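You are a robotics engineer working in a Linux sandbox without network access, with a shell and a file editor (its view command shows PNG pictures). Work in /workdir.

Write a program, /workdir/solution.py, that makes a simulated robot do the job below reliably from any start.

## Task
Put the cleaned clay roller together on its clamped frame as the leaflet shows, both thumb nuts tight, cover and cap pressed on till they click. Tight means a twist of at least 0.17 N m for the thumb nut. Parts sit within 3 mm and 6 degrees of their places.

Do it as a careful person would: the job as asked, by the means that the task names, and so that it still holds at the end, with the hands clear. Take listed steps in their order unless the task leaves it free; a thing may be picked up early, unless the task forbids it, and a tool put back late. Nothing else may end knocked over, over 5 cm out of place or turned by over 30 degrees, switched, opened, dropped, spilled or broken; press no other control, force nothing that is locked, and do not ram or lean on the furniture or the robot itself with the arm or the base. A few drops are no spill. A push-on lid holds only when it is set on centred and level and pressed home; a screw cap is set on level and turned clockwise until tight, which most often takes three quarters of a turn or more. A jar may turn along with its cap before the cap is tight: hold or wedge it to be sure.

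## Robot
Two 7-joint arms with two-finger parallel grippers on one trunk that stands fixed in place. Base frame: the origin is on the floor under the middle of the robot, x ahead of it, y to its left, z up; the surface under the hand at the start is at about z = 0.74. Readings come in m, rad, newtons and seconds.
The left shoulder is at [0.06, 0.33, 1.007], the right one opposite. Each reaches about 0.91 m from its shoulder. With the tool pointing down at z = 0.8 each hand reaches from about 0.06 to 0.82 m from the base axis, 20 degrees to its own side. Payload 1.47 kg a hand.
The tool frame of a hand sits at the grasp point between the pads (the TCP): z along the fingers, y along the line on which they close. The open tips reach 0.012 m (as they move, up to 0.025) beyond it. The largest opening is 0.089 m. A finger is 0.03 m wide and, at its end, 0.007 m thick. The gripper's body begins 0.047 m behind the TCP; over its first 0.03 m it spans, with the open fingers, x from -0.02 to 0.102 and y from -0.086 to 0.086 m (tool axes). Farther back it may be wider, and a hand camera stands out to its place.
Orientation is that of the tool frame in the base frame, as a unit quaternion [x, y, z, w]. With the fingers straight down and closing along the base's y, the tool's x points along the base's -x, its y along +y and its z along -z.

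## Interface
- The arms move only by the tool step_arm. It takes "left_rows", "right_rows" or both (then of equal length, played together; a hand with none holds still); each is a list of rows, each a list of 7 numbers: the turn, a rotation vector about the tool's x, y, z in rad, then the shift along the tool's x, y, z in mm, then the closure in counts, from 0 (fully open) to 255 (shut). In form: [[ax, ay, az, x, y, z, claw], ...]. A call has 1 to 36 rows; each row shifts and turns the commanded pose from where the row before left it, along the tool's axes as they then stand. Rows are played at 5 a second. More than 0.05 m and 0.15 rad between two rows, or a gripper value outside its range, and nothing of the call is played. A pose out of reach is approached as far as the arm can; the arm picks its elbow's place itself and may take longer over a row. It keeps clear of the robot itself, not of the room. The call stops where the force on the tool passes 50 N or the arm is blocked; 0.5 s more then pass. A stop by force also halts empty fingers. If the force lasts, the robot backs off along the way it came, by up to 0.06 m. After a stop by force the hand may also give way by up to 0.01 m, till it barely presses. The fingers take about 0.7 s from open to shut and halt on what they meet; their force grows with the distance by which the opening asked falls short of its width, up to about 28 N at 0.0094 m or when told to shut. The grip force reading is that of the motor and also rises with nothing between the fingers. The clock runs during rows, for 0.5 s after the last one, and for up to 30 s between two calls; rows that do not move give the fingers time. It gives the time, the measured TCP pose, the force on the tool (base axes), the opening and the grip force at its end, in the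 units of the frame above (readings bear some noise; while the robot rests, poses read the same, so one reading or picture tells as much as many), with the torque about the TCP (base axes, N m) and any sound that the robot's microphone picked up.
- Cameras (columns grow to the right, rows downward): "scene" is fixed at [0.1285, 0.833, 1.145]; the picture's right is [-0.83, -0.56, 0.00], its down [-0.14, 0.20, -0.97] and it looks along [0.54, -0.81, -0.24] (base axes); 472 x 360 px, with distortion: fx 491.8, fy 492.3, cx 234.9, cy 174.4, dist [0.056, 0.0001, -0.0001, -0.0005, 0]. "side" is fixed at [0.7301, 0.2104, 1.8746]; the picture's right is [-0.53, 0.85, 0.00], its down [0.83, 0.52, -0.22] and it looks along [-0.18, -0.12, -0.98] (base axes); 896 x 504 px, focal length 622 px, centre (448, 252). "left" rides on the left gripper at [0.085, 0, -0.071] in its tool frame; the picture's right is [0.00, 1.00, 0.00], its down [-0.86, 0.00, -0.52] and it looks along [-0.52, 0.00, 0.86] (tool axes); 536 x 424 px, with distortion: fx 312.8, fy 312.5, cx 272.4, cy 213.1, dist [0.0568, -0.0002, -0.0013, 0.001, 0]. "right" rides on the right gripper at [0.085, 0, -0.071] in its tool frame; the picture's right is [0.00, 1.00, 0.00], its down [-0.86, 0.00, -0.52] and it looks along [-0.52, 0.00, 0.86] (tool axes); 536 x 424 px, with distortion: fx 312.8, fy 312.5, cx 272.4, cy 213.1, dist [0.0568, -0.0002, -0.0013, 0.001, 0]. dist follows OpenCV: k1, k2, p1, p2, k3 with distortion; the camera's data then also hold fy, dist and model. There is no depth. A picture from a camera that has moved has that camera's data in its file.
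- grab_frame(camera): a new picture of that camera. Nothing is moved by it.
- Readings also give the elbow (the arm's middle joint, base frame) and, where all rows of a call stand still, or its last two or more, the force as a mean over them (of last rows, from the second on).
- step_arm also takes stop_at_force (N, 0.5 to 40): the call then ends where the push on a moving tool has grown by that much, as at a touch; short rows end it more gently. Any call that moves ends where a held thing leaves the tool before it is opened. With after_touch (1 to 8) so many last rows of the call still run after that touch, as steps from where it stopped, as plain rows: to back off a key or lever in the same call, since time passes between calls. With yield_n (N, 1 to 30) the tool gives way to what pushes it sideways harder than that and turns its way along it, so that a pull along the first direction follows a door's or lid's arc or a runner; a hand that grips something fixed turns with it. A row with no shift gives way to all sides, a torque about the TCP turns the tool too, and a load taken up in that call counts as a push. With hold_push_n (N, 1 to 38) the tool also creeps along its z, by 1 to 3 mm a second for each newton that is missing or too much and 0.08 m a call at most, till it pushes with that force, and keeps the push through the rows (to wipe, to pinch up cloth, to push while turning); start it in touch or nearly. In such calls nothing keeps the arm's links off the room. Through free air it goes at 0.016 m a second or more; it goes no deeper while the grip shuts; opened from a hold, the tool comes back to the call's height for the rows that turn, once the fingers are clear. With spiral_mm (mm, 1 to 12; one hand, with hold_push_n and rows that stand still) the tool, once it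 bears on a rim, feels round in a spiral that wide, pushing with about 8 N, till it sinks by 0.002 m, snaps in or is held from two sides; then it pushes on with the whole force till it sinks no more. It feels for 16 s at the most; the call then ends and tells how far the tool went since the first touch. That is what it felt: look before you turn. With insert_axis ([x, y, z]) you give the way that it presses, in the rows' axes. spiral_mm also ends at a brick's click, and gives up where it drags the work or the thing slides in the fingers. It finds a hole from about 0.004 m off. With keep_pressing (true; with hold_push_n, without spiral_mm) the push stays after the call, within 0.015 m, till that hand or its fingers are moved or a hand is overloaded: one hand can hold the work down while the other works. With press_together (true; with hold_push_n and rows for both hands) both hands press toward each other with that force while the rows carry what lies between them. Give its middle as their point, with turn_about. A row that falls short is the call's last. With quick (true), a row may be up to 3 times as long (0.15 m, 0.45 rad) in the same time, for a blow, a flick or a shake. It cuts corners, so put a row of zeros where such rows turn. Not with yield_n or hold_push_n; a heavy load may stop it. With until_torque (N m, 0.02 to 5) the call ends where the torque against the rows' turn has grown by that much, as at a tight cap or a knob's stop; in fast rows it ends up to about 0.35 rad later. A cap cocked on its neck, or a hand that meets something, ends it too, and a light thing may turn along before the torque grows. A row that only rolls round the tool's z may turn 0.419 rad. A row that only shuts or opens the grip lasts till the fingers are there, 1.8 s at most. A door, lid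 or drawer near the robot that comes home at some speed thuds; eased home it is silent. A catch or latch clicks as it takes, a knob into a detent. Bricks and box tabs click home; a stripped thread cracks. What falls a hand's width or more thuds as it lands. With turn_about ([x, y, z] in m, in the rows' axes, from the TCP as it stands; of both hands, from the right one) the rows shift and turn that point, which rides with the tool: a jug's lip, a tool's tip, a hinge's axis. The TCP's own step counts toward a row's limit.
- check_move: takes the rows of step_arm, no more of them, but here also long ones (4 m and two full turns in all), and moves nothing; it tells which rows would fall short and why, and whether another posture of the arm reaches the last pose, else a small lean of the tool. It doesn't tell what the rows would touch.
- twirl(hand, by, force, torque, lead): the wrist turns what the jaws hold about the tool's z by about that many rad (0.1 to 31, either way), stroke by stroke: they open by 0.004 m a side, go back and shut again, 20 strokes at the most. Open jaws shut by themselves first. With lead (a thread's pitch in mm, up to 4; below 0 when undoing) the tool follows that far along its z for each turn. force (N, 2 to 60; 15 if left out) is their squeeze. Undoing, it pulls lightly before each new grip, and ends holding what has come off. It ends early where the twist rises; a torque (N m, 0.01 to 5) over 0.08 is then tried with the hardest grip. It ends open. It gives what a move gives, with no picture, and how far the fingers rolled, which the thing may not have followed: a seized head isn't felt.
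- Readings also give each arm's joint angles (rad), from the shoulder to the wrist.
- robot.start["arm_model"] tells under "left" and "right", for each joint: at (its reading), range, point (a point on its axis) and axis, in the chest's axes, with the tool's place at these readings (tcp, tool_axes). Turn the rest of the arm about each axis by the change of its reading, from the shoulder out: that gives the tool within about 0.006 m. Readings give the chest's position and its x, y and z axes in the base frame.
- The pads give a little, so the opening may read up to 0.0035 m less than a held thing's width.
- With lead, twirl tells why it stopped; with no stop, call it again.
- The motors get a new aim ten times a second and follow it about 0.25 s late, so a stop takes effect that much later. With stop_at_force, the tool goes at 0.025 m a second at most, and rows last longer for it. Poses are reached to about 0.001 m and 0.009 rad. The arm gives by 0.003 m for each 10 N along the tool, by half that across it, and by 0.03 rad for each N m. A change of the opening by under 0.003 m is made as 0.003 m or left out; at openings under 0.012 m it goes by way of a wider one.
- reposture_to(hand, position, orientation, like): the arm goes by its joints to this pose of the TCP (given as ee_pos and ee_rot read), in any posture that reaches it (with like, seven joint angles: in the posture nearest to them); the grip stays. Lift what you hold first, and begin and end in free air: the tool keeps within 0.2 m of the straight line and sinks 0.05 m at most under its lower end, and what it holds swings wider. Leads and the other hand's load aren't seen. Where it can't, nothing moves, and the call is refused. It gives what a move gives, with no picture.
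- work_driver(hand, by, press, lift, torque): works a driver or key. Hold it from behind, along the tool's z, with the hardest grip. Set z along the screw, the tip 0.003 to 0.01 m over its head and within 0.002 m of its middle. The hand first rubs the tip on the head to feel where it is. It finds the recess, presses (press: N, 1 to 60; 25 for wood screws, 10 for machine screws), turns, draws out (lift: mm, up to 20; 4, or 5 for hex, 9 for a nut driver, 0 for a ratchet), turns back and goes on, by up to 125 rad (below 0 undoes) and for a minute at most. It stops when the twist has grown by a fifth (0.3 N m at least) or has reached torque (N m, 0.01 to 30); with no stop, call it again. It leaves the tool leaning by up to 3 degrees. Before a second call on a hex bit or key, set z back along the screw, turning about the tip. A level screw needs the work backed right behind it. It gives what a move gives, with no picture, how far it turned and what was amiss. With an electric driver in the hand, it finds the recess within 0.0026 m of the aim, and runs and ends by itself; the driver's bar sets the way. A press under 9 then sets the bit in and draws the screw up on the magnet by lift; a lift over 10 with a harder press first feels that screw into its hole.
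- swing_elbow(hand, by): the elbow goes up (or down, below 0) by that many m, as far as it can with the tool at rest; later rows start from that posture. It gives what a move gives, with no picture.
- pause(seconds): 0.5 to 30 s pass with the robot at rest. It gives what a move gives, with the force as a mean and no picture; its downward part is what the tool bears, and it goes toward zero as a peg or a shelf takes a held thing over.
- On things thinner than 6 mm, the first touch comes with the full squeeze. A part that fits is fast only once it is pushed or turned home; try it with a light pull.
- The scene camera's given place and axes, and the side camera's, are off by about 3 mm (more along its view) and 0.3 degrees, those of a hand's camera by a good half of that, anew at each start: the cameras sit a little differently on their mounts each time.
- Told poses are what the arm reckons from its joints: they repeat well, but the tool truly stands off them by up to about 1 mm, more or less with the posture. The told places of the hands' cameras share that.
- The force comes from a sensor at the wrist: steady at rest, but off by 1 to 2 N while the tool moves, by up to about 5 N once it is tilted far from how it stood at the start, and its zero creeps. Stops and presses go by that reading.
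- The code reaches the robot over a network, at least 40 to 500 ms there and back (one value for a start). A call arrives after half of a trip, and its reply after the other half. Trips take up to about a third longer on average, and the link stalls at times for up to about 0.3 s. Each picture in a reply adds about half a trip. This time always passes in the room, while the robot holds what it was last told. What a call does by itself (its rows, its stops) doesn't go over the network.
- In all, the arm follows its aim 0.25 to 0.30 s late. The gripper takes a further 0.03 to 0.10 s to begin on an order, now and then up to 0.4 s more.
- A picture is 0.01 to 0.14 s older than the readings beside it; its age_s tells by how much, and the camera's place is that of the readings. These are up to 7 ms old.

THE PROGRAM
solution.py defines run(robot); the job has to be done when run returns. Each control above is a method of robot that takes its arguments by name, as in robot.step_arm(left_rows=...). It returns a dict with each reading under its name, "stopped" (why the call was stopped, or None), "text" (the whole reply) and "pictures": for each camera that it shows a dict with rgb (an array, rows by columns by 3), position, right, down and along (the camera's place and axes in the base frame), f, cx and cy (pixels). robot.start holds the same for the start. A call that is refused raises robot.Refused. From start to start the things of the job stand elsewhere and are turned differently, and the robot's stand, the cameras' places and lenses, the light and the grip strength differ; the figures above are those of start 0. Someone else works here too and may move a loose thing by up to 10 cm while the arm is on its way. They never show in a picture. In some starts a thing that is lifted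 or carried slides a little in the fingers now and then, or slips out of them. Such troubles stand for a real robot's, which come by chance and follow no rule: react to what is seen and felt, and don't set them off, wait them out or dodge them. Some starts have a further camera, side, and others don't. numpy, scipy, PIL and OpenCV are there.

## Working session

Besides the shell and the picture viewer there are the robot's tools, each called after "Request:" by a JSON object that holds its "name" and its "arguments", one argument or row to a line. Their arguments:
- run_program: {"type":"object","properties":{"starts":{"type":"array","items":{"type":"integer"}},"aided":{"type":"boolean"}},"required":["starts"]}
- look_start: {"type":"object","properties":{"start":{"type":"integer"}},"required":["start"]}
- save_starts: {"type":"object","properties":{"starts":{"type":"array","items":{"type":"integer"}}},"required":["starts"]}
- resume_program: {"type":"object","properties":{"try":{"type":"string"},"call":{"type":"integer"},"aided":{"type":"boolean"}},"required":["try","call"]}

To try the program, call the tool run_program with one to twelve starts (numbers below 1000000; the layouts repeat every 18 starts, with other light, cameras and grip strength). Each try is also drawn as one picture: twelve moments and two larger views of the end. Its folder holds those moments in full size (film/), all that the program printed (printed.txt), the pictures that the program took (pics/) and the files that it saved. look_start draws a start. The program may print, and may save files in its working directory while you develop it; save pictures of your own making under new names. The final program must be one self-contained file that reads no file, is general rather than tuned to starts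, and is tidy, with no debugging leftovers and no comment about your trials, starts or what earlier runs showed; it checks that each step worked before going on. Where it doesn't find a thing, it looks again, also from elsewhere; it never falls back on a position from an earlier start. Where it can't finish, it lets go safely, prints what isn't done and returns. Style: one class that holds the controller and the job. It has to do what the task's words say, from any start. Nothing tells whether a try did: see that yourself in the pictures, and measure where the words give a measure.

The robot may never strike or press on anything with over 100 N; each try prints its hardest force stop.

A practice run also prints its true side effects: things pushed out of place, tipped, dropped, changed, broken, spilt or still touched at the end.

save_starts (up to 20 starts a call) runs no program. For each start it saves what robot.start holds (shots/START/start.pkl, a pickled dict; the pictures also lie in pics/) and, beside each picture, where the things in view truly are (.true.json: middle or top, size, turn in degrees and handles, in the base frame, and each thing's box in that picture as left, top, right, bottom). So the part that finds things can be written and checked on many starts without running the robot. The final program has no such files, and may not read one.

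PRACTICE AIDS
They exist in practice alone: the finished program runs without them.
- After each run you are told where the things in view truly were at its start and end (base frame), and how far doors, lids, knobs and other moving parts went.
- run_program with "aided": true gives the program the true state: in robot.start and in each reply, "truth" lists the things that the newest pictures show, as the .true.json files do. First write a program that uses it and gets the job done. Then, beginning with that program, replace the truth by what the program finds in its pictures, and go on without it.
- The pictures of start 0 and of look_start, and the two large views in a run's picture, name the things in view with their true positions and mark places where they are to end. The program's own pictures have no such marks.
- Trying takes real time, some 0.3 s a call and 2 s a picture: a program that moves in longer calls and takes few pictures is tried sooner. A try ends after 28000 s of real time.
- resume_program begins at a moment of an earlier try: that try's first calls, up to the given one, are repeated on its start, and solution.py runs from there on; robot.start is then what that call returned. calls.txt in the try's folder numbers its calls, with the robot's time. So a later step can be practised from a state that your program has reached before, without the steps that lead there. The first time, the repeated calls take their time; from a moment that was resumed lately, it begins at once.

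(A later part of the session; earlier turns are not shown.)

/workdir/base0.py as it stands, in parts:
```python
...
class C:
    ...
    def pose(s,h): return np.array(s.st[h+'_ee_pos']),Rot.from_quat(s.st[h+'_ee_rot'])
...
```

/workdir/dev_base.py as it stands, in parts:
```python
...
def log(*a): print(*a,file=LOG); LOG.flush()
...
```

View /workdir/runs/009_start9/film.png

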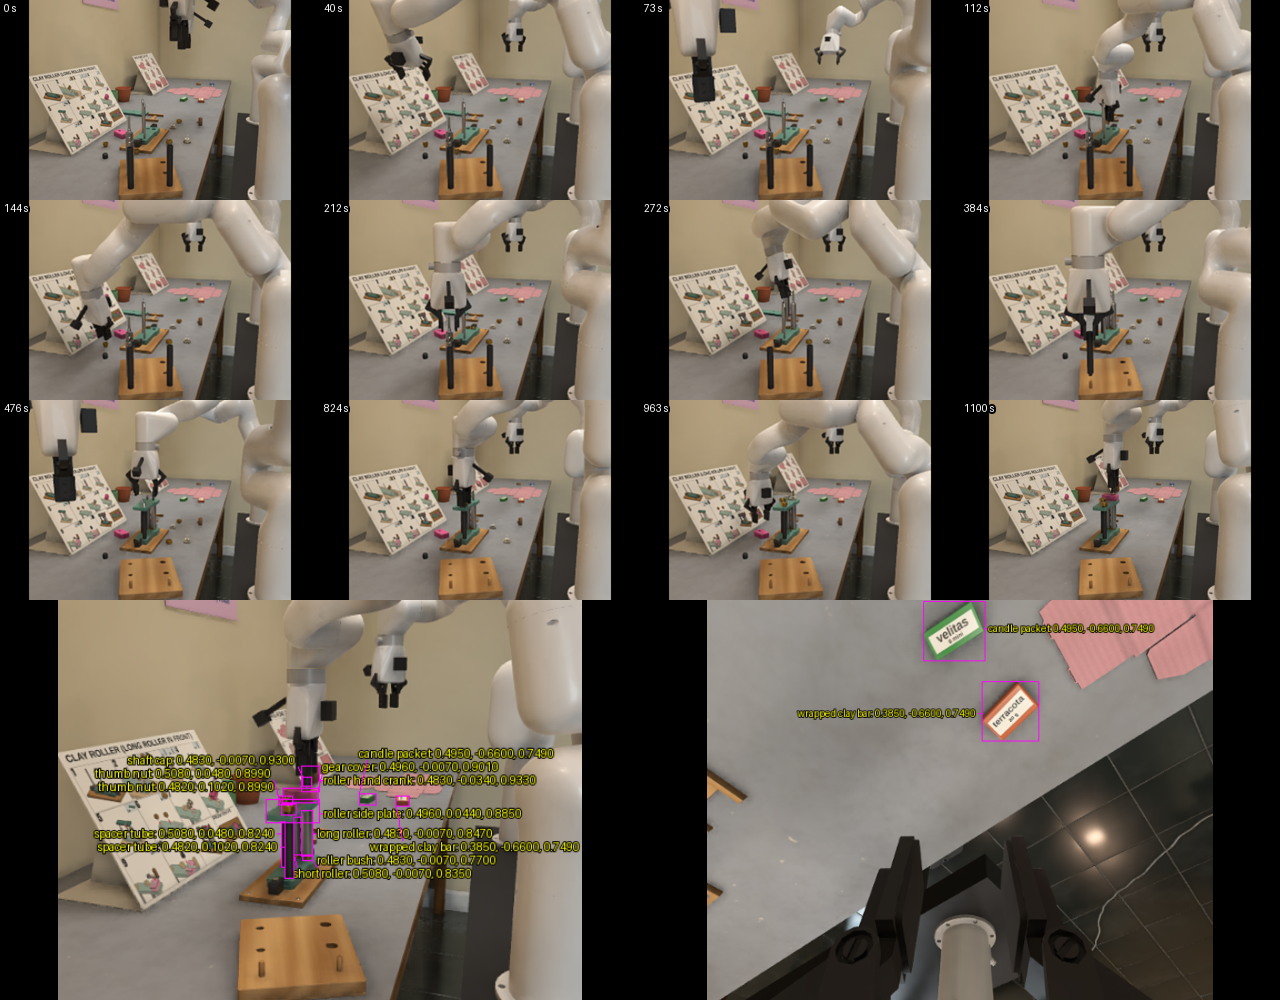

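```bash
cd /workdir && cat > lg.sh <<'EOF'
#!/bin/bash
# compact log view: lg.sh run [from-pattern] [lines]
sed -n "/${2:-.}/,\$p" runs/$1/log.txt | grep -v -E " snap |^#[0-9]+  (left|right)_rows=[0-9]+ t=[^|]*$" | sed -E 's/insert_axis=\[[^]]*\] //; s/stopped in row [0-9]+ \((left|right) hand\): //; s/the force on the tool changed by as much as was asked/TOUCH/; s/; the commanded pose[^|]*//; s/(left|right)_rows=/r/; s/stop_at_force/saf/; s/ T \[[^]]*\]//; s/  +/ /g' | cut -c1-260 | head -${3:-60}
EOF
chmod +x lg.sh; ./lg.sh 009_start9 "^#394" 45; grep -c . runs/009_start9/log.txt; grep -i -E "sound|click|thud" runs/009_start9/log.txt | cut -c1-300; grep -E "check|swing|REFUSED" runs/009_start9/log.txt | cut -c1-250
```

```text
#394 r5 saf=7.0 t=997.7 [496.4 -6.9 922.9] F [-0.8, 0.2, 0.6] w 37.2 | TOUCH
 at [ 50.96 0.75 151.29] yaw 0.2 lean 0.3 dF [-0.1 0.2 1.1]
#395 r12 hold_push_n=30 t=1000.8 [498.4 -6.5 915.6] F [-9.3, 10.2, 29.8] w 36.8 | heard: snap
 at [ 50.57 3.07 143.99] yaw 0.5 lean 0.9 dF [-8.6 10.2 30.3]
 at [ 50.53 2.97 143.99] yaw 0.5 lean 0.9 dF [-3.7 5.7 18.7]
 TRUE gear cover [ 51.12 0.17 151.66] yaw -0.1 lean 0.1 tilt 0
 seen 0.73 [ 50.71 0.38 150.62] yaw 0.4 lean 1.2
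===== crank
plan left 1.92 pitch 0 [-0. 0. 23.5] yaw -76 90 0.2 s
 refine crank 0.7 [ 332.87 -231.96 740.17] [ 1.4 -0.03 0.17] 104.6 0.0
 refine crank 0.68 [ 332.9 -232.02 740.21] [ 0.03 -0.07 0.03] 104.6 0.0
#407 r10 saf=7.0 t=1021.7 [ 332.8 -232.4 767.9] F [-0.6, -0.2, -0.1] w 27.9
 inhand 0.64 [-1.32 0.44 0.27] [ 0.11 -0.88 -0.35]
 inhand 0.74 [-1.33 -0.05 0.16] [-0.12 -0.7 -0.05]
 frame 0.66 [0.37 0.26 0.07] -89.94
#417 r11 saf=7.0 t=1041.4 [483.8 -6.6 939.6] F [-0.5, -0.3, 0.1] w 19.2 | TOUCH
#418 r5 saf=7.0 t=1043.0 [483.7 -6.5 939.6] F [-0.8, -0.3, 0.4] w 19.2 | TOUCH
#419 r5 saf=7.0 t=1044.6 [483.8 -6.6 939.6] F [-0.5, -0.3, 0.4] w 19.2 | TOUCH
#420 r5 saf=7.0 t=1046.2 [483.8 -6.6 939.6] F [-0.7, -0.2, 0.4] w 19.2 | TOUCH
 at [ 51.03 -11.87 172.57] yaw 0.1 lean 0.3 dF [-0.2 0.3 0.9]
 at [ 51.03 -11.87 172.57] yaw 0.1 lean 0.3 dF [-0.2 0.4 0.8]
 TRUE roller hand crank [ 52.36 -12.37 172.26] yaw -1.1 lean 0.1 tilt 5
 seen 0.63 [ 52.26 -11.34 170.87] yaw -0.8 lean 0.2
===== cap
plan left 1.22 pitch 0 [-0. 0. 22.] yaw -97 0 1.3 s
 refine cap 0.85 [574.45 235.59 739.98] [ 0.45 0.59 -0.02] 83.0 0.1
 refine cap 0.81 [574.34 235.61 740.19] [-0.11 0.02 0.22] 83.0 0.2
#433 r10 saf=7.0 t=1071.4 [574.7 235.5 769.9] F [-0.5, -0.3, 0.0] w 26.4
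 inhand 0.84 [-0.71 -0.03 0.28] [ 0.08 -0.55 0. ]
 inhand 0.8 [-1.3 -0.03 -0.47] [ 0.02 -0.36 0. ]
 frame 0.65 [-0.2 0.36 0.03] -89.91
#443 r9 saf=7.0 t=1088.5 [484.6 -7.1 951.1] F [-0.8, 0.1, 1.0] w 17.9 | TOUCH
#444 r5 saf=7.0 t=1090.2 [484.4 -7.6 950.9] F [-0.6, 0.4, 6.6] w 17.9
 at [ 51.68 -11.41 181.66] yaw -90.0 lean 0.2 dF [-0.3 0.4 6.5]
#445 r12 hold_push_n=30 t=1093.3 [485.5 -7.4 945.9] F [-8.2, 8.1, 29.4] w 17.5 | heard: snap
 at [ 51.54 -10.07 176.66] yaw -89.9 lean 0.7 dF [-7.9 8.1 29.3]
 at [ 51.42 -10.17 176.76] yaw -89.9 lean 0.7 dF [-3.4 4.5 19. ]
 TRUE shaft cap [ 51.07 -12.83 181.66] yaw -89.1 lean 0.1 tilt 0
 seen 0.29 [ 50.97 -10.73 176.59] yaw -89.9 lean 0.7
585
```

```bash
cd /workdir && ls && wc -l src/*.py dev*.py && cat src/a_head.py src/b_solid.py src/c_parts.py
```

```text
base0.py
build.py
calib1.py
calib2.pkl
calib2.py
calib3.py
dev.py
dev_aided.py
dev_base.py
dev_survey.py
dimfit.py
fitleaf.py
fitparts.py
fitparts2.py
frames.json
frames.py
geo.py
lg.sh
mont.py
pics
plantest.py
runs
shots
shots.py
show.py
solution.py
src
start0
truth_all.py
   90 src/a_head.py
  106 src/b_solid.py
   84 src/c_parts.py
  147 src/d_hand.py
  190 src/e_see.py
  160 src/m_move.py
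   16 src/n_look.py
   75 src/p_handle.py
   34 dev.py
   75 dev_aided.py
   36 dev_base.py
   19 dev_survey.py
 1032 total
"""Assembles the clay roller on its clamped frame, in the order of the leaflet.

The hand cameras find each part by fitting a model of its edges to their pictures.
Grasps and paths are planned against these models and the arms' reach, and every
part is set in by feel and checked before the next one is fetched.

Lengths are in mm, angles in degrees unless named otherwise, poses are 4 x 4 matrices.
"""
import contextlib
import functools
import itertools
from types import SimpleNamespace as Record

import cv2
import numpy as np
from scipy.optimize import least_squares
from scipy.spatial.transform import Rotation

X, Y, Z = np.eye(3)


# ---------------------------------------------------------------- poses

def shift(x=0.0, y=0.0, z=0.0):
    pose = np.eye(4)
    pose[:3, 3] = x, y, z
    return pose


def turn(axis, degrees):
    pose = np.eye(4)
    pose[:3, :3] = cv2.Rodrigues(np.radians(degrees) * np.asarray(axis, float))[0]
    return pose


def inverse(pose):
    result = np.eye(4)
    result[:3, :3] = pose[:3, :3].T
    result[:3, 3] = -pose[:3, :3].T @ pose[:3, 3]
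    return result


def apply(pose, points):
    return np.asarray(points, float) @ pose[:3, :3].T + pose[:3, 3]


def unit(vectors):
    vectors = np.asarray(vectors, float)
    return vectors / np.maximum(np.linalg.norm(vectors, axis=-1, keepdims=True), 1e-12)


def nudged(pose, twist, centre):
    """The pose turned about centre by twist[3:] (degrees) and shifted by twist[:3]."""
    return shift(*(centre + twist[:3])) @ turn(twist[3:], 1) @ shift(*-centre) @ pose


def spin_between(a, b):
    """Rotation vector (rad, in the axes of a) that turns pose a into pose b."""
    return Rotation.from_matrix(a[:3, :3].T @ b[:3, :3]).as_rotvec()


def angle_between(a, b):
    return np.degrees(np.linalg.norm(spin_between(a, b)))


def distance(a, b):
    return np.linalg.norm(a[:3, 3] - b[:3, 3])


def blend(a, b, share):
    pose = a @ turn(spin_between(a, b), np.degrees(share))
    pose[:3, 3] = a[:3, 3] + share * (b[:3, 3] - a[:3, 3])
    return pose


def heading(pose):
    return np.degrees(np.arctan2(pose[1, 0], pose[0, 0]))


def lean(pose):
    return np.degrees(np.arccos(np.clip(pose[2, 2], -1, 1)))


def wrapped(degrees, period=360):
    return (degrees + period / 2) % period - period / 2


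def downward(yaw=0.0, pitch=0.0):
    """Tool axes with the fingers down, then pitched away from the camera and turned by yaw."""
    return turn(Z, yaw) @ turn(Y, 180 - pitch)


# ---------------------------------------------------------------- solid models

def ring(corners, start=0.0):
    angles = np.radians(start) + np.arange(corners) * 2 * np.pi / corners
    return np.c_[np.cos(angles), np.sin(angles)]


def oblong(length, width, radius=0.0):
    """Outline of a rectangle with rounded corners."""
    arc = ring(24)[:7 if radius else 1] * radius
    points = []
    for quarter, (sx, sy) in enumerate(((1, 1), (-1, 1), (-1, -1), (1, -1))):
        centre = sx * (length / 2 - radius), sy * (width / 2 - radius)
        points += list(arc @ turn(Z, 90 * quarter)[:2, :2].T + centre)
    return np.array(points)


def solid(outline, profile, colour=None, at=(0, 0)):
    """An outline stacked along z by a profile of (scale, z); without a colour it is a hole."""
    outline = np.asarray(outline, float)
    dense = np.concatenate([np.linspace(a, b, 40, endpoint=False)
                            for a, b in zip(outline, np.roll(outline, -1, 0))])
    angles = np.linspace(-np.pi, np.pi, 1441)
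    radii = np.interp(angles, np.arctan2(dense[:, 1], dense[:, 0]), np.hypot(*dense.T),
                      period=2 * np.pi)
    return Record(outline=outline, profile=np.array(profile, float), colour=colour,
                  at=np.array(at, float), radii=radii)


def turned(profile, colour=None, at=(0, 0)):
    return solid(ring(40), profile, colour, at)


def slab(outline, bottom, top, colour=None, at=(0, 0)):
    return solid(outline, [(1, bottom), (1, top)], colour, at)


def within(body, points):
    scale, height = body.profile.T
    result = (points[:, 2] > height[0]) & (points[:, 2] < height[-1])
    x, y = (points[result, :2] - body.at).T
    rim = body.radii[np.rint((np.arctan2(y, x) + np.pi) * 720 / np.pi).astype(int)]
    result[result] = np.hypot(x, y) < rim * np.interp(points[result, 2], height, scale)
    return result


def inside(solids, points):
    flat = points.reshape(-1, 3)
    filled = np.zeros(len(flat), bool)
    for body in solids:
        if body.colour:
            filled |= within(body, flat)
    for body in solids:
        if not body.colour:
            filled[filled] = ~within(body, flat[filled])
    return filled.reshape(points.shape[:-1])


def edges_of(body, spacing):
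    """Rows of (point, direction, normal on one side, normal on the other) along all edges."""
    rings = np.array([np.c_[body.outline * scale + body.at, np.full(len(body.outline), z)]
                      for scale, z in body.profile])
    along = np.roll(rings, -1, 1) - rings
    rise = np.diff(rings + along / 2, axis=0)
    faces = unit(np.cross(along[:-1] + along[1:], rise)) * (1 if body.colour else -1)
    caps = np.tile(Z, (1, len(body.outline), 1))
    stacked = np.concatenate([-caps, faces, caps])
    level = np.stack([rings, along, stacked[:-1], stacked[1:]], -2).reshape(-1, 4, 3)
    upright = np.stack([rings[:-1], np.diff(rings, axis=0), np.roll(faces, 1, 1), faces], -2)
    lines = np.concatenate([level, upright.reshape(-1, 4, 3)])
    lengths = np.linalg.norm(lines[:, 1], axis=1)
    counts = np.ceil(lengths / spacing).astype(int)
    rows = np.repeat(lines, counts, axis=0)
    rows[:, 0] += rows[:, 1] * np.concatenate([(np.arange(n) + 0.5) / n for n in counts if n])[:, None]
    rows[:, 1] = unit(rows[:, 1])
    return rows


def thinned(points, spacing):
    return points[np.unique(np.floor(points / spacing), axis=0, return_index=True)[1]]


def build(solids, spacing=1.5, **traits):
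    """A model: its edges, and a skin of surface points with their normals and colours."""
    edges = np.concatenate([edges_of(body, spacing) for body in solids])
    outward = unit(edges[:, 2] + edges[:, 3])
    edges = edges[~inside(solids, edges[:, 0] + 0.3 * outward)
                  & inside(solids, edges[:, 0] - 0.3 * outward)]
    low, high = edges[:, 0].min(0), edges[:, 0].max(0)
    axes = [np.linspace(a + 0.4, b - 0.4, int((b - a) / spacing) + 2) for a, b in zip(low, high)]
    grid = np.stack(np.meshgrid(*axes, indexing='ij'), -1).reshape(-1, 3)
    grid = grid[inside(solids, grid)]
    around = np.concatenate([np.eye(3), -np.eye(3)])
    bare = ~inside(solids, grid[:, None] + spacing * around)
    skin, normals = grid[bare.any(1)], unit(bare[bare.any(1)] @ around)
    colours = np.empty(len(skin), object)
    for body in solids:
        if body.colour:
            colours[within(body, skin)] = body.colour
    sharp = np.sum(edges[:, 2] * edges[:, 3], 1) < 0.85
    cloud = thinned(np.concatenate([edges[:, 0], skin]), spacing)
    return Record(solids=solids, edges=edges, sharp=sharp, skin=skin, normals=normals,
                  colours=colours, cloud=cloud, coarse=thinned(cloud, 6), low=low, high=high,
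                  centre=(low + high) / 2, radius=np.linalg.norm(high - low) / 2, **traits)


# ---------------------------------------------------------------- the parts

TABLE = 740.0
FRONT, BACK = (51.1, -12.5), (51.1, 12.5)
RODS = (-58.2, -13.0), (-4.1, 13.0)
SQUARE = oblong(1, 1)


def cheek_outline():
    wide, narrow = oblong(152, 65.7, 7), oblong(152, 53.6, 7)
    taper = np.array([(28.6, 32.85), (15.8, 26.8)])
    return np.concatenate([wide[:7], taper, narrow[7:21], taper[::-1] * (1, -1), wide[21:]])


def teeth_outline():
    tooth = np.array([(9.7, -1.5), (14.3, -0.6), (14.3, 0.6), (9.7, 1.5)])
    return np.concatenate([tooth @ turn(Z, 30 * k)[:2, :2].T for k in range(12)])


def hole(radius, bottom, top, at=(0, 0)):
    return turned([(radius, bottom), (radius, top)], None, at)


def band(width, bottom, top, spins=None, at=(0, 0)):
    """A stretch of a part that the pads can hold; spins lists the headings, if not all will do."""
    return Record(width=width, bottom=bottom, top=top, spins=spins, at=at)


def roller(name, length):
    return build([turned([(3.5, 0), (5, 2), (5, 15), (11, 15), (11, 114), (5, 114), (5, 125)], 'steel'),
                  solid(SQUARE, [(7, 125), (7, length - 4), (3.6, length)], 'steel')], 2.0,
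                 name=name, symmetry=90, bands=[band(22, 96, 114)])


FRAME = build([slab(oblong(240, 119.5), 0.3, 11.3, 'wood'), slab(cheek_outline(), 11.3, 29.5, 'green')]
              + [hole(8, 18, 29.5, at) for at in (FRONT, BACK)]
              + [turned([(4, 29.5), (4, 162), (2.5, 165.5)], 'steel', at) for at in RODS]
              + [slab(oblong(34, 20), 11.3, 33.5, 'black', (u, 0)) for u in (-88.5, 88.5)]
              + [solid(ring(6, 30), [(6.1, 33.5), (6.1, 38.2)], 'steel', (u, 0)) for u in (-92, 92)],
              2.5, name='frame', symmetry=360)
BOARD = build([slab(oblong(195, 159.4), 0.3, 20.3, 'wood')]
              + [hole(8.4, 6, 20.3, (u, -50)) for u in (64.7, -2.2)], 3.5, name='parts board', symmetry=360)
REST = build([slab(oblong(9.8, 83), 0.3, 11.7, 'wood', (u, 0)) for u in (-45, 45)]
             + [slab(oblong(90, 16), 0.3, 4.6, 'wood')], 2.0, name='rest', symmetry=180)
BUSH = build([turned([(7.1, 0), (7.1, 9.4), (9.55, 9.4), (9.55, 17)], 'brass'), hole(5.8, 0, 17)],
             name='bush', symmetry=0, bands=[band(19, 9.4, 17)])
LONG_ROLLER, SHORT_ROLLER = roller('long roller', 167), roller('short roller', 144)
TUBE = build([turned([(7.8, 0), (7.8, 108.6)], 'black'), hole(4.5, 0, 108.6)], 2.0,
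             name='spacer tube', symmetry=0, bands=[band(15.6, 87, 108.6)])
PLATE = build([slab(cheek_outline(), 0.4, 11.2, 'green')]
              + [hole(5.7, 0, 12, at) for at in (FRONT, BACK)] + [hole(4.6, 0, 12, at) for at in RODS],
              2.0, name='side plate', symmetry=360, bands=[band(54, 0, 12, (0, 180), (-3, 0))])
NUT = build([turned([(7.7, 0), (7.7, 5.2), (12.1, 5.2), (12.1, 16)], 'brass'), hole(4.9, 0, 16)],
            name='thumb nut', symmetry=0, bands=[band(24.5, 5.2, 16)])
GEAR = build([slab(teeth_outline(), 0, 6.3, 'ivory'), turned([(9, 6.3), (9, 15.8)], 'ivory'),
              slab(7.7 * SQUARE, 0, 16)], name='gear', symmetry=90, bands=[band(18, 7, 16)])
COVER = build([slab(oblong(37, 62, 5), 0, 20.6, 'pink'), slab(oblong(33, 58, 3), 0, 18.4),
               hole(5.8, 0, 21, (0, -12.6))], name='cover', symmetry=360,
              bands=[band(37, 7, 21, (90, 270)), band(62, 7, 21, (0, 180))])
CRANK = build([turned([(9.55, 0), (9.55, 9)], 'steel'), slab(oblong(63, 10), 0, 4.8, 'steel', (31.5, 0)),
               turned([(7.9, 4.8), (8.9, 7.5), (8.9, 38.5), (6, 42.8)], 'brown', (54, 0)),
               slab(8.2 * SQUARE, 0, 9)], name='crank', symmetry=360, bands=[band(19, 0, 9, (0, 180))])
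CAP = build([turned([(8.9, 0), (8.9, 13.7), (6, 16.8)], 'black'), hole(5.5, 0, 14)],
            name='cap', symmetry=0, bands=[band(18, 2, 14)])
MODELS = {model.name: model for model in (BUSH, LONG_ROLLER, SHORT_ROLLER, TUBE, PLATE, NUT, GEAR,
                                          COVER, CRANK, CAP)}


def step(model, at, height, entry, yaw=0.0, push=0.0, click=False):
    """A part's seat on the frame, how far above it the part first engages, and the push it takes."""
    return Record(model=model, seat=shift(*at, height) @ turn(Z, yaw), entry=entry, push=push, click=click)


LEAFLET = [step(BUSH, BACK, 21, 9, push=10), step(BUSH, FRONT, 21, 9, push=10),
           step(LONG_ROLLER, FRONT, 23, 15), step(SHORT_ROLLER, BACK, 23, 15),
           step(TUBE, RODS[1], 30, 136), step(TUBE, RODS[0], 30, 136),
           step(PLATE, (0, 0), 139, 51),
           step(NUT, RODS[1], 151, 15), step(NUT, RODS[0], 151, 15),
           step(GEAR, FRONT, 151, 39), step(GEAR, BACK, 151, 16, yaw=15),
           step(COVER, (FRONT[0], 0), 151, 24, push=30, click=True),
           step(CRANK, FRONT, 172, 18),
           step(CAP, FRONT, 181, 9, push=30, click=True)]
```

```bash
cd /workdir && cat src/d_hand.py src/e_see.py
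```

```text
# ---------------------------------------------------------------- the hand

OPEN = 88.8
SLACK = 9.0  # the fingers open this much wider than the part
CAMERA_MOUNT = shift(85.0, 0, -70.5) @ turn(Y, -31.13) @ turn(Z, 90)


def tip_reach(opening):
    """How far the fingertips stand beyond the TCP; their linkage swings on a circle."""
    return np.sqrt(55.0 ** 2 - (opening / 2 - 8.9) ** 2) - 30.0


def hand_boxes(opening):
    """Boxes (low corner, high corner) in tool axes that enclose the hand; the pads come first."""
    w, tip = opening / 2, tip_reach(opening)
    finger = [((-16, w, tip - 40), (16, w + 7, tip)),
              ((-9, w + 7, tip - 42), (9, w + 13, tip - 10)),
              ((-15, min(w + 3, 16), -50), (15, w + 20, tip - 40)),
              ((-8, w + 20, tip - 60), (8, w + 34, tip - 46)),
              ((-8, w + 20, tip - 100), (8, min(w + 53, 88), tip - 58))]
    boxes = []
    for (x0, y0, z0), (x1, y1, z1) in finger:
        boxes += [((x0, y0, z0), (x1, y1, z1)), ((x0, -y1, z0), (x1, -y0, z1))]
    boxes += [((-25, -55, -80), (34, 55, -46)), ((-32, -55, -120), (36, 55, -80)),
              ((-38, -55, -180), (38, 55, -120)), ((-59, -18, -121), (-30, 18, -79)),
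              ((36, -6, -128), (76, 6, -94)), ((73, -16, -102), (113, 16, -64))]
    return np.array(boxes, float)


def cropped(points, low, high):
    for axis in (2, 0, 1):
        points = points.compress((points[:, axis] > low[axis]) & (points[:, axis] < high[axis]), 0)
    return points


def box_gaps(boxes, points):
    """Signed distance from each box (rows) to each point (columns)."""
    x, y, z = (np.maximum(boxes[:, :1, k] - points[:, k], points[:, k] - boxes[:, 1:, k]) for k in range(3))
    outside = np.sqrt(np.maximum(x, 0) ** 2 + np.maximum(y, 0) ** 2 + np.maximum(z, 0) ** 2)
    return outside + np.minimum(np.maximum(np.maximum(x, y), z), 0)


def hand_room(tool, opening, cloud, least):
    """Gaps (8 at most) from the fingers, their links and the hand's body to the table or the cloud,
    or None if one is under the least. Links and body need more room, so theirs are scaled down."""
    boxes, gaps = hand_boxes(opening), []
    middles, halves = apply(tool, boxes.mean(1)), np.ptp(boxes, axis=1) @ np.abs(tool[:3, :3]).T / 2
    for group, scale in ((slice(0, 4), 1.0), (slice(4, 10), 2.0), (slice(10, None), 2.5)):
        low, high = (middles - halves)[group].min(0), (middles + halves)[group].max(0)
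        near = cropped(cloud, low - 8 * scale, high + 8 * scale)
        near = cropped(apply(inverse(tool), near), boxes[group, 0].min(0) - 8 * scale,
                       boxes[group, 1].max(0) + 8 * scale)
        gaps.append(box_gaps(boxes[group], near).min(initial=low[2] - TABLE) / scale)
        if gaps[-1] < least:
            return None
    return np.minimum(gaps, 8.0)


def behind_boxes(boxes, eye, points):
    """Which points a box hides from the eye."""
    rays = points - eye
    spans = (boxes[:, :, None] - eye) / np.where(np.abs(rays) < 1e-9, 1e-9, rays)
    enter, leave = spans.min(1).max(2), spans.max(1).min(2)
    return ((enter < leave) & (enter > 0) & (enter < 1)).any(0)


def grasp_of(hold, spin):
    """The tool's pose in the part's axes, for a hold that is spun about the part's z."""
    return shift(*hold.middle) @ turn(Z, spin) @ hold.tool


@functools.cache
def holds(name):
    """The ways to hold this part, the firmest and most upright first."""
    model, found = MODELS[name], []
    for stretch in model.bands:
        spine = np.linspace((*stretch.at, stretch.bottom), (*stretch.at, stretch.top), 30)
        tip, length = tip_reach(stretch.width), stretch.top - stretch.bottom
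        for pitch, aside, depth in itertools.product(range(-45, 46, 15), (0, -5, 5, -10, 10),
                                                     (0, 1.5, 3, 4.5, 6, 9, 12)):
            hold = Record(width=stretch.width, spins=stretch.spins or range(0, 360, 15), pitch=pitch,
                          middle=spine.mean(0), tool=downward(0, pitch) @ shift(-aside, 0, depth - tip))
            to_tool = inverse(grasp_of(hold, hold.spins[0]))
            x, _, z = apply(to_tool, spine).T
            contact = length * np.mean((np.abs(x) < 14) & (z < tip - 0.3))
            if contact > 3 and box_gaps(hand_boxes(stretch.width + 4), apply(to_tool, model.cloud)).min() > 1.2:
                hold.cost = (0.5 * abs(pitch / 15) ** 1.5 + (aside / 10) ** 2
                             + 2 * (min(length, 16) / min(contact, 16) - 1) + 0.02 * depth)
                found.append(hold)
    return sorted(found, key=lambda hold: hold.cost)


# ---------------------------------------------------------------- the arm

HANDS = 'left', 'right'
ARM_LENGTH, WRIST_BACK, WRIST_ASIDE = 649.0, 247.0, 76.0


def wrist_of(shoulder, tool):
    """The wrist's centre, and the twist of its last joint (0 with the camera facing away)."""
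    flange = tool[:3, 3] - WRIST_BACK * tool[:3, 2]
    away = unit((flange - shoulder) @ tool[:3, :3] * (1, 1, 0))
    return flange - WRIST_ASIDE * tool[:3, :3] @ away, -np.degrees(np.arctan2(away[1], away[0]))


def tool_at(shoulder, position, axis, twist):
    """The tool's pose at this position, pointing along axis, with that twist of the wrist."""
    across = unit(np.cross(axis, position - shoulder))
    pose = shift(*position)
    pose[:3, :3] = np.c_[np.cross(across, axis), across, axis]
    return pose @ turn(Z, twist)


def strain(shoulder, tool):
    """A cost that rises toward the limits of the arm's reach and of its wrist."""
    wrist, twist = wrist_of(shoulder, tool)
    slack = ARM_LENGTH - np.linalg.norm(wrist - shoulder)
    if not 6 < slack < 500 or abs(twist) > 166:
        return np.inf
    return (max(45 - slack, slack - 430, 0) / 25) ** 2 + (max(abs(twist) - 130, 0) / 25) ** 2


def arm_room(shoulder, tool, cloud):
    """The gap between the cloud and the wrist or the forearm, taken at its lowest."""
    wrist = wrist_of(shoulder, tool)[0]
    spine = np.r_[np.linspace(tool[:3, 3] - 190 * tool[:3, 2], tool[:3, 3] - WRIST_BACK * tool[:3, 2], 2),
                  np.linspace(wrist, (wrist + shoulder) / 2, 7)]
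    high = cloud[cloud[:, 2] > spine[:, 2].min() - 80]
    return np.linalg.norm(high - spine[:, None], axis=2).min(initial=spine[:, 2].min() - TABLE) - 55


def eased(path, stride=45.0):
    """Poses along path(0 to 1), one for each row, starting and ending gently."""
    fine = [path(share) for share in np.linspace(0, 1, 13)]
    effort = 12 * max(max(distance(a, b) / stride, angle_between(a, b) / 7.5) for a, b in zip(fine, fine[1:]))
    return [path(s * s * (3 - 2 * s)) for s in np.linspace(0, 1, int(1.5 * effort) + 3)[1:]]


def straight(start, goal, stride=45.0):
    return eased(lambda share: blend(start, goal, share), stride)


def rows_along(poses, claw):
    return [[*map(float, spin_between(a, b)), *map(float, apply(inverse(a), b[:3, 3])), claw]
            for a, b in zip(poses, poses[1:])]


# ---------------------------------------------------------------- pictures

def told_camera(picture):
    pose = shift(*1000 * np.array(picture['position']))
    pose[:3, :3] = Rotation.from_matrix(np.c_[picture['right'], picture['down'], picture['along']]).as_matrix()
    return pose


def make_shot(picture, tool, opening, mount):
    """A hand camera's picture with its gradients and the poses of the tool and the camera."""
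    smooth = cv2.GaussianBlur(np.asarray(picture['rgb'], np.float32), (0, 0), 0.7)
    level = cv2.GaussianBlur(smooth.mean(2), (0, 0), 2.0)[..., None] + 30
    slopes = [cv2.Scharr(smooth, -1, *order, scale=1 / 32) for order in ((1, 0), (0, 1))]
    lens = np.array([[picture['f'], 0, picture['cx']],
                     [0, picture.get('fy', picture['f']), picture['cy']], [0, 0, 1.0]])
    return Record(rgb=smooth, slopes=slopes, level=level, tool=tool, pose=tool @ mount,
                  opening=opening, lens=lens, dist=np.array(picture.get('dist', [0] * 5), float))


def project(shot, points):
    local = (points - shot.pose[:3, 3]) @ shot.pose[:3, :3]
    depth = np.maximum(local[..., 2], 1.0)
    x, y = np.clip(local[..., 0] / depth, -3, 3), np.clip(local[..., 1] / depth, -3, 3)
    k1, k2, p1, p2, k3 = shot.dist
    r = x * x + y * y
    gain = 1 + r * (k1 + r * (k2 + r * k3))
    u = x * gain + 2 * p1 * x * y + p2 * (r + 2 * x * x)
    v = y * gain + 2 * p2 * x * y + p1 * (r + 2 * y * y)
    return np.stack([u, v], -1) * shot.lens.diagonal()[:2] + shot.lens[:2, 2]


def on_level(shot, pixels, z):
    """Where the rays through these pixels meet the level plane at height z."""
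    flat = cv2.undistortPoints(np.array(pixels, float).reshape(-1, 1, 2), shot.lens, shot.dist)[:, 0]
    rays = np.c_[flat, np.ones(len(flat))] @ shot.pose[:3, :3].T
    return shot.pose[:3, 3] + rays * ((z - shot.pose[2, 3]) / np.minimum(rays[:, 2:], -1e-3))


def sample(image, pixels):
    flat = pixels.reshape(-1, 2).astype(np.float32)
    rows = np.resize(flat, (len(flat) // 1024 + 1, 1024, 2))
    values = cv2.remap(image, rows, None, cv2.INTER_LINEAR, borderMode=cv2.BORDER_REPLICATE)
    return values.reshape(rows.shape[0] * 1024, -1)[:len(flat)].reshape(pixels.shape[:-1] + (-1,))


def in_view(shot, points, margin=0.5):
    """Which points lie in the picture and are not hidden by the fingers."""
    pixels = project(shot, points)
    seen = np.all((pixels > 3) & (pixels < np.array(shot.rgb.shape[1::-1]) - 4), 1)
    seen &= (points - shot.pose[:3, 3]) @ shot.pose[:3, 2] > 20
    to_tool = inverse(shot.tool)
    fingers = hand_boxes(shot.opening)[:-3] + np.array([[-margin], [margin]])
    seen[seen] = ~behind_boxes(fingers, apply(to_tool, shot.pose[:3, 3]), apply(to_tool, points[seen]))
    return seen


def hidden_by(model, pose, eye, points, start=0.6):
    """Which points the model, standing at this pose, hides from the eye."""
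    to_model = inverse(pose)
    points = apply(to_model, points)
    rays = unit(apply(to_model, eye) - points)
    spans = (np.array([model.low, model.high])[:, None] - points) / np.where(rays == 0, 1e-9, rays)
    enter, leave = np.maximum(spans.min(0).max(1), start), spans.max(0).min(1)
    hidden = enter < leave
    steps = enter[hidden, None] + (leave - enter)[hidden, None] * np.linspace(0, 1, 36) ** 1.6
    hidden[hidden] = inside(model.solids, points[hidden, None] + rays[hidden, None] * steps[..., None]).any(1)
    return hidden


def visible(shot, points, others):
    seen = in_view(shot, points)
    for model, pose in others:
        seen[seen] = ~hidden_by(model, pose, shot.pose[:3, 3], points[seen])
    return seen


def visible_edges(model, pose, shot, others=()):
    """Points and directions (model axes) of the edges in view, and which of them are outlines."""
    eye = apply(inverse(pose), shot.pose[:3, 3])
    facing = np.einsum('nkj,nj->nk', model.edges[:, 2:], eye - model.edges[:, 0]) > 0
    outline = facing[:, 0] != facing[:, 1]
    chosen = np.flatnonzero(outline | (model.sharp & facing[:, 0]))
    lifted = model.edges[chosen, 0] + 0.15 * (model.edges[chosen, 2] + model.edges[chosen, 3])
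    chosen = chosen[visible(shot, apply(pose, lifted), [(model, pose), *others])]
    return model.edges[chosen, 0], model.edges[chosen, 1], outline[chosen]


def picture_normals(shot, points, directions):
    pixels = project(shot, points)
    along = unit(project(shot, points + 0.1 * directions) - pixels)
    return pixels, np.stack([along[..., 1], -along[..., 0]], -1)


def edge_strength(shot, pixels, normals):
    """The colour gradient across an edge with these normals, less a share of that along it."""
    dx, dy = (sample(slope, pixels) for slope in shot.slopes)
    across = np.linalg.norm(dx * normals[..., :1] + dy * normals[..., 1:], axis=-1)
    along = np.linalg.norm(dy * normals[..., :1] - dx * normals[..., 1:], axis=-1)
    return np.maximum(across - 0.7 * along, 0)


def nearest_edges(shot, pixels, normals, reach):
    """For each pixel the offset, along its normal, of the likeliest edge, and its clearness (0 to 1)."""
    offsets = np.arange(-reach - 0.5, reach + 0.6, 0.5)
    strength = edge_strength(shot, pixels[:, None] + offsets[:, None] * normals[:, None], normals[:, None])
    before, here, after = strength[:, :-2], strength[:, 1:-1], strength[:, 2:]
    contrast = here / sample(shot.level, pixels)
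    clearness = np.where((here >= before) & (here > after), contrast ** 2 / (contrast ** 2 + 0.04 ** 2), 0)
    best = np.argmax(clearness * np.exp(-0.8 * (offsets[1:-1] / reach) ** 2), 1)
    pick = np.arange(len(pixels)), best
    fine = 0.25 * (after - before)[pick] / np.maximum((2 * here - before - after)[pick], 1e-6)
    return offsets[1:-1][best] + np.clip(fine, -0.25, 0.25), clearness[pick]


def fit(model, pose, shots, spread, reaches=(5, 3, 2, 1.5), axes=np.eye(3), others=(), pivot=None):
    """Aligns the model's edges with the pictures'. spread tells how far the given pose may be
    off along and about the axes. Returns the pose and the share of the edges that were seen."""
    basis = np.kron(np.eye(2), axes) * np.array(spread, float)
    centre = apply(pose, model.centre if pivot is None else pivot)
    state, support = np.zeros(6), 0.0
    for reach in reaches:
        current = nudged(pose, basis @ state, centre)
        slopes, offsets, weights, outlines = [], [], [], []
        for shot in shots:
            points, directions, outline = visible_edges(model, current, shot, others)
            if len(points) < 8:
                continue
            points = apply(current, points)
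            pixels, normals = picture_normals(shot, points, directions @ current[:3, :3].T)
            offset, clearness = nearest_edges(shot, pixels, normals, reach)
            push = np.stack([np.sum((project(shot, points + 0.1 * axis) - pixels) * normals, 1) * 10
                             for axis in np.eye(3)], 1)
            lever = points - centre - (basis @ state)[:3]
            slopes.append(np.c_[push, np.radians(np.cross(lever, push))] @ basis)
            offsets.append(offset)
            weights.append(clearness)
            outlines.append(outline)
        if not slopes:
            return pose, 0.0
        slopes, offsets, weights, outlines = map(np.concatenate, (slopes, offsets, weights, outlines))
        step = np.zeros(6)
        for scale in (reach, reach / 2, reach / 3, reach / 4):
            trust = weights / (1 + ((offsets - slopes @ step) / scale) ** 2) ** 2 * 400 / len(weights)
            step = np.linalg.solve(slopes.T @ (slopes * trust[:, None]) + np.eye(6),
                                   slopes.T @ (trust * offsets) - state)
        state += step
        support = np.average(weights * np.exp(-((offsets - slopes @ step) / 1.1) ** 2),
                             weights=np.where(outlines, 1.0, 0.5))
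    return nudged(pose, basis @ state, centre), support


def finger_outline(opening):
    """Points and directions (tool axes) along the straight outlines of both fingers."""
    lines = [((16, 6.85, -4), (16, 6.85, -16)), ((15, 2.5, -1.15), (15, 6, -1.15)),
             ((11, 0.05, -0.95), (-11, 0.05, -0.95)), ((-14.65, 0.05, -5), (-14.65, 0.05, -34))]
    base = np.array([0, opening / 2, tip_reach(opening)])
    points = np.concatenate([np.linspace(a, b, 16) + base for a, b in lines])
    directions = np.repeat([unit(np.subtract(b, a)) for a, b in lines], 16, axis=0)
    return (np.concatenate([points, points * (1, -1, 1)]),
            np.concatenate([directions, directions * (1, -1, 1)]))


def calibrate(shots):
    """The camera's true seat on the hand, from where the fingers show in its pictures."""
    spread = np.array([1.5, 1.5, 1.5, 0.15, 0.15, 0.15])
    outlines = [finger_outline(shot.opening) for shot in shots]

    def seat(state):
        return nudged(CAMERA_MOUNT, state * spread, CAMERA_MOUNT[:3, 3])

    def misfit(state, marks):
        camera = Record(pose=seat(state), lens=shots[0].lens, dist=shots[0].dist)
        return np.concatenate([np.sum((project(camera, points) - found) * normals, 1) * weight
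                               for points, found, normals, weight in marks])

    state = np.zeros(6)
    for reach in (14, 9, 5, 3, 2):
        camera, marks = Record(pose=seat(state), lens=shots[0].lens, dist=shots[0].dist), []
        for shot, (points, directions) in zip(shots, outlines):
            pixels, normals = picture_normals(camera, points, directions)
            offsets, clearness = nearest_edges(shot, pixels, normals, reach)
            found = pixels + offsets[:, None] * normals
            sides = [sample(shot.rgb, found + side * normals).max(1) for side in (-2.5, 2.5)]
            dark_on_light = np.minimum(*sides) < 0.6 * np.maximum(*sides)
            marks.append((points, found, normals, clearness * dark_on_light))
        state = least_squares(lambda x: np.r_[misfit(x, marks), x * np.sqrt(len(shots)) * 0.5], state,
                              loss='soft_l1' if reach > 5 else 'cauchy', f_scale=reach / 3).x
    return seat(state)
```

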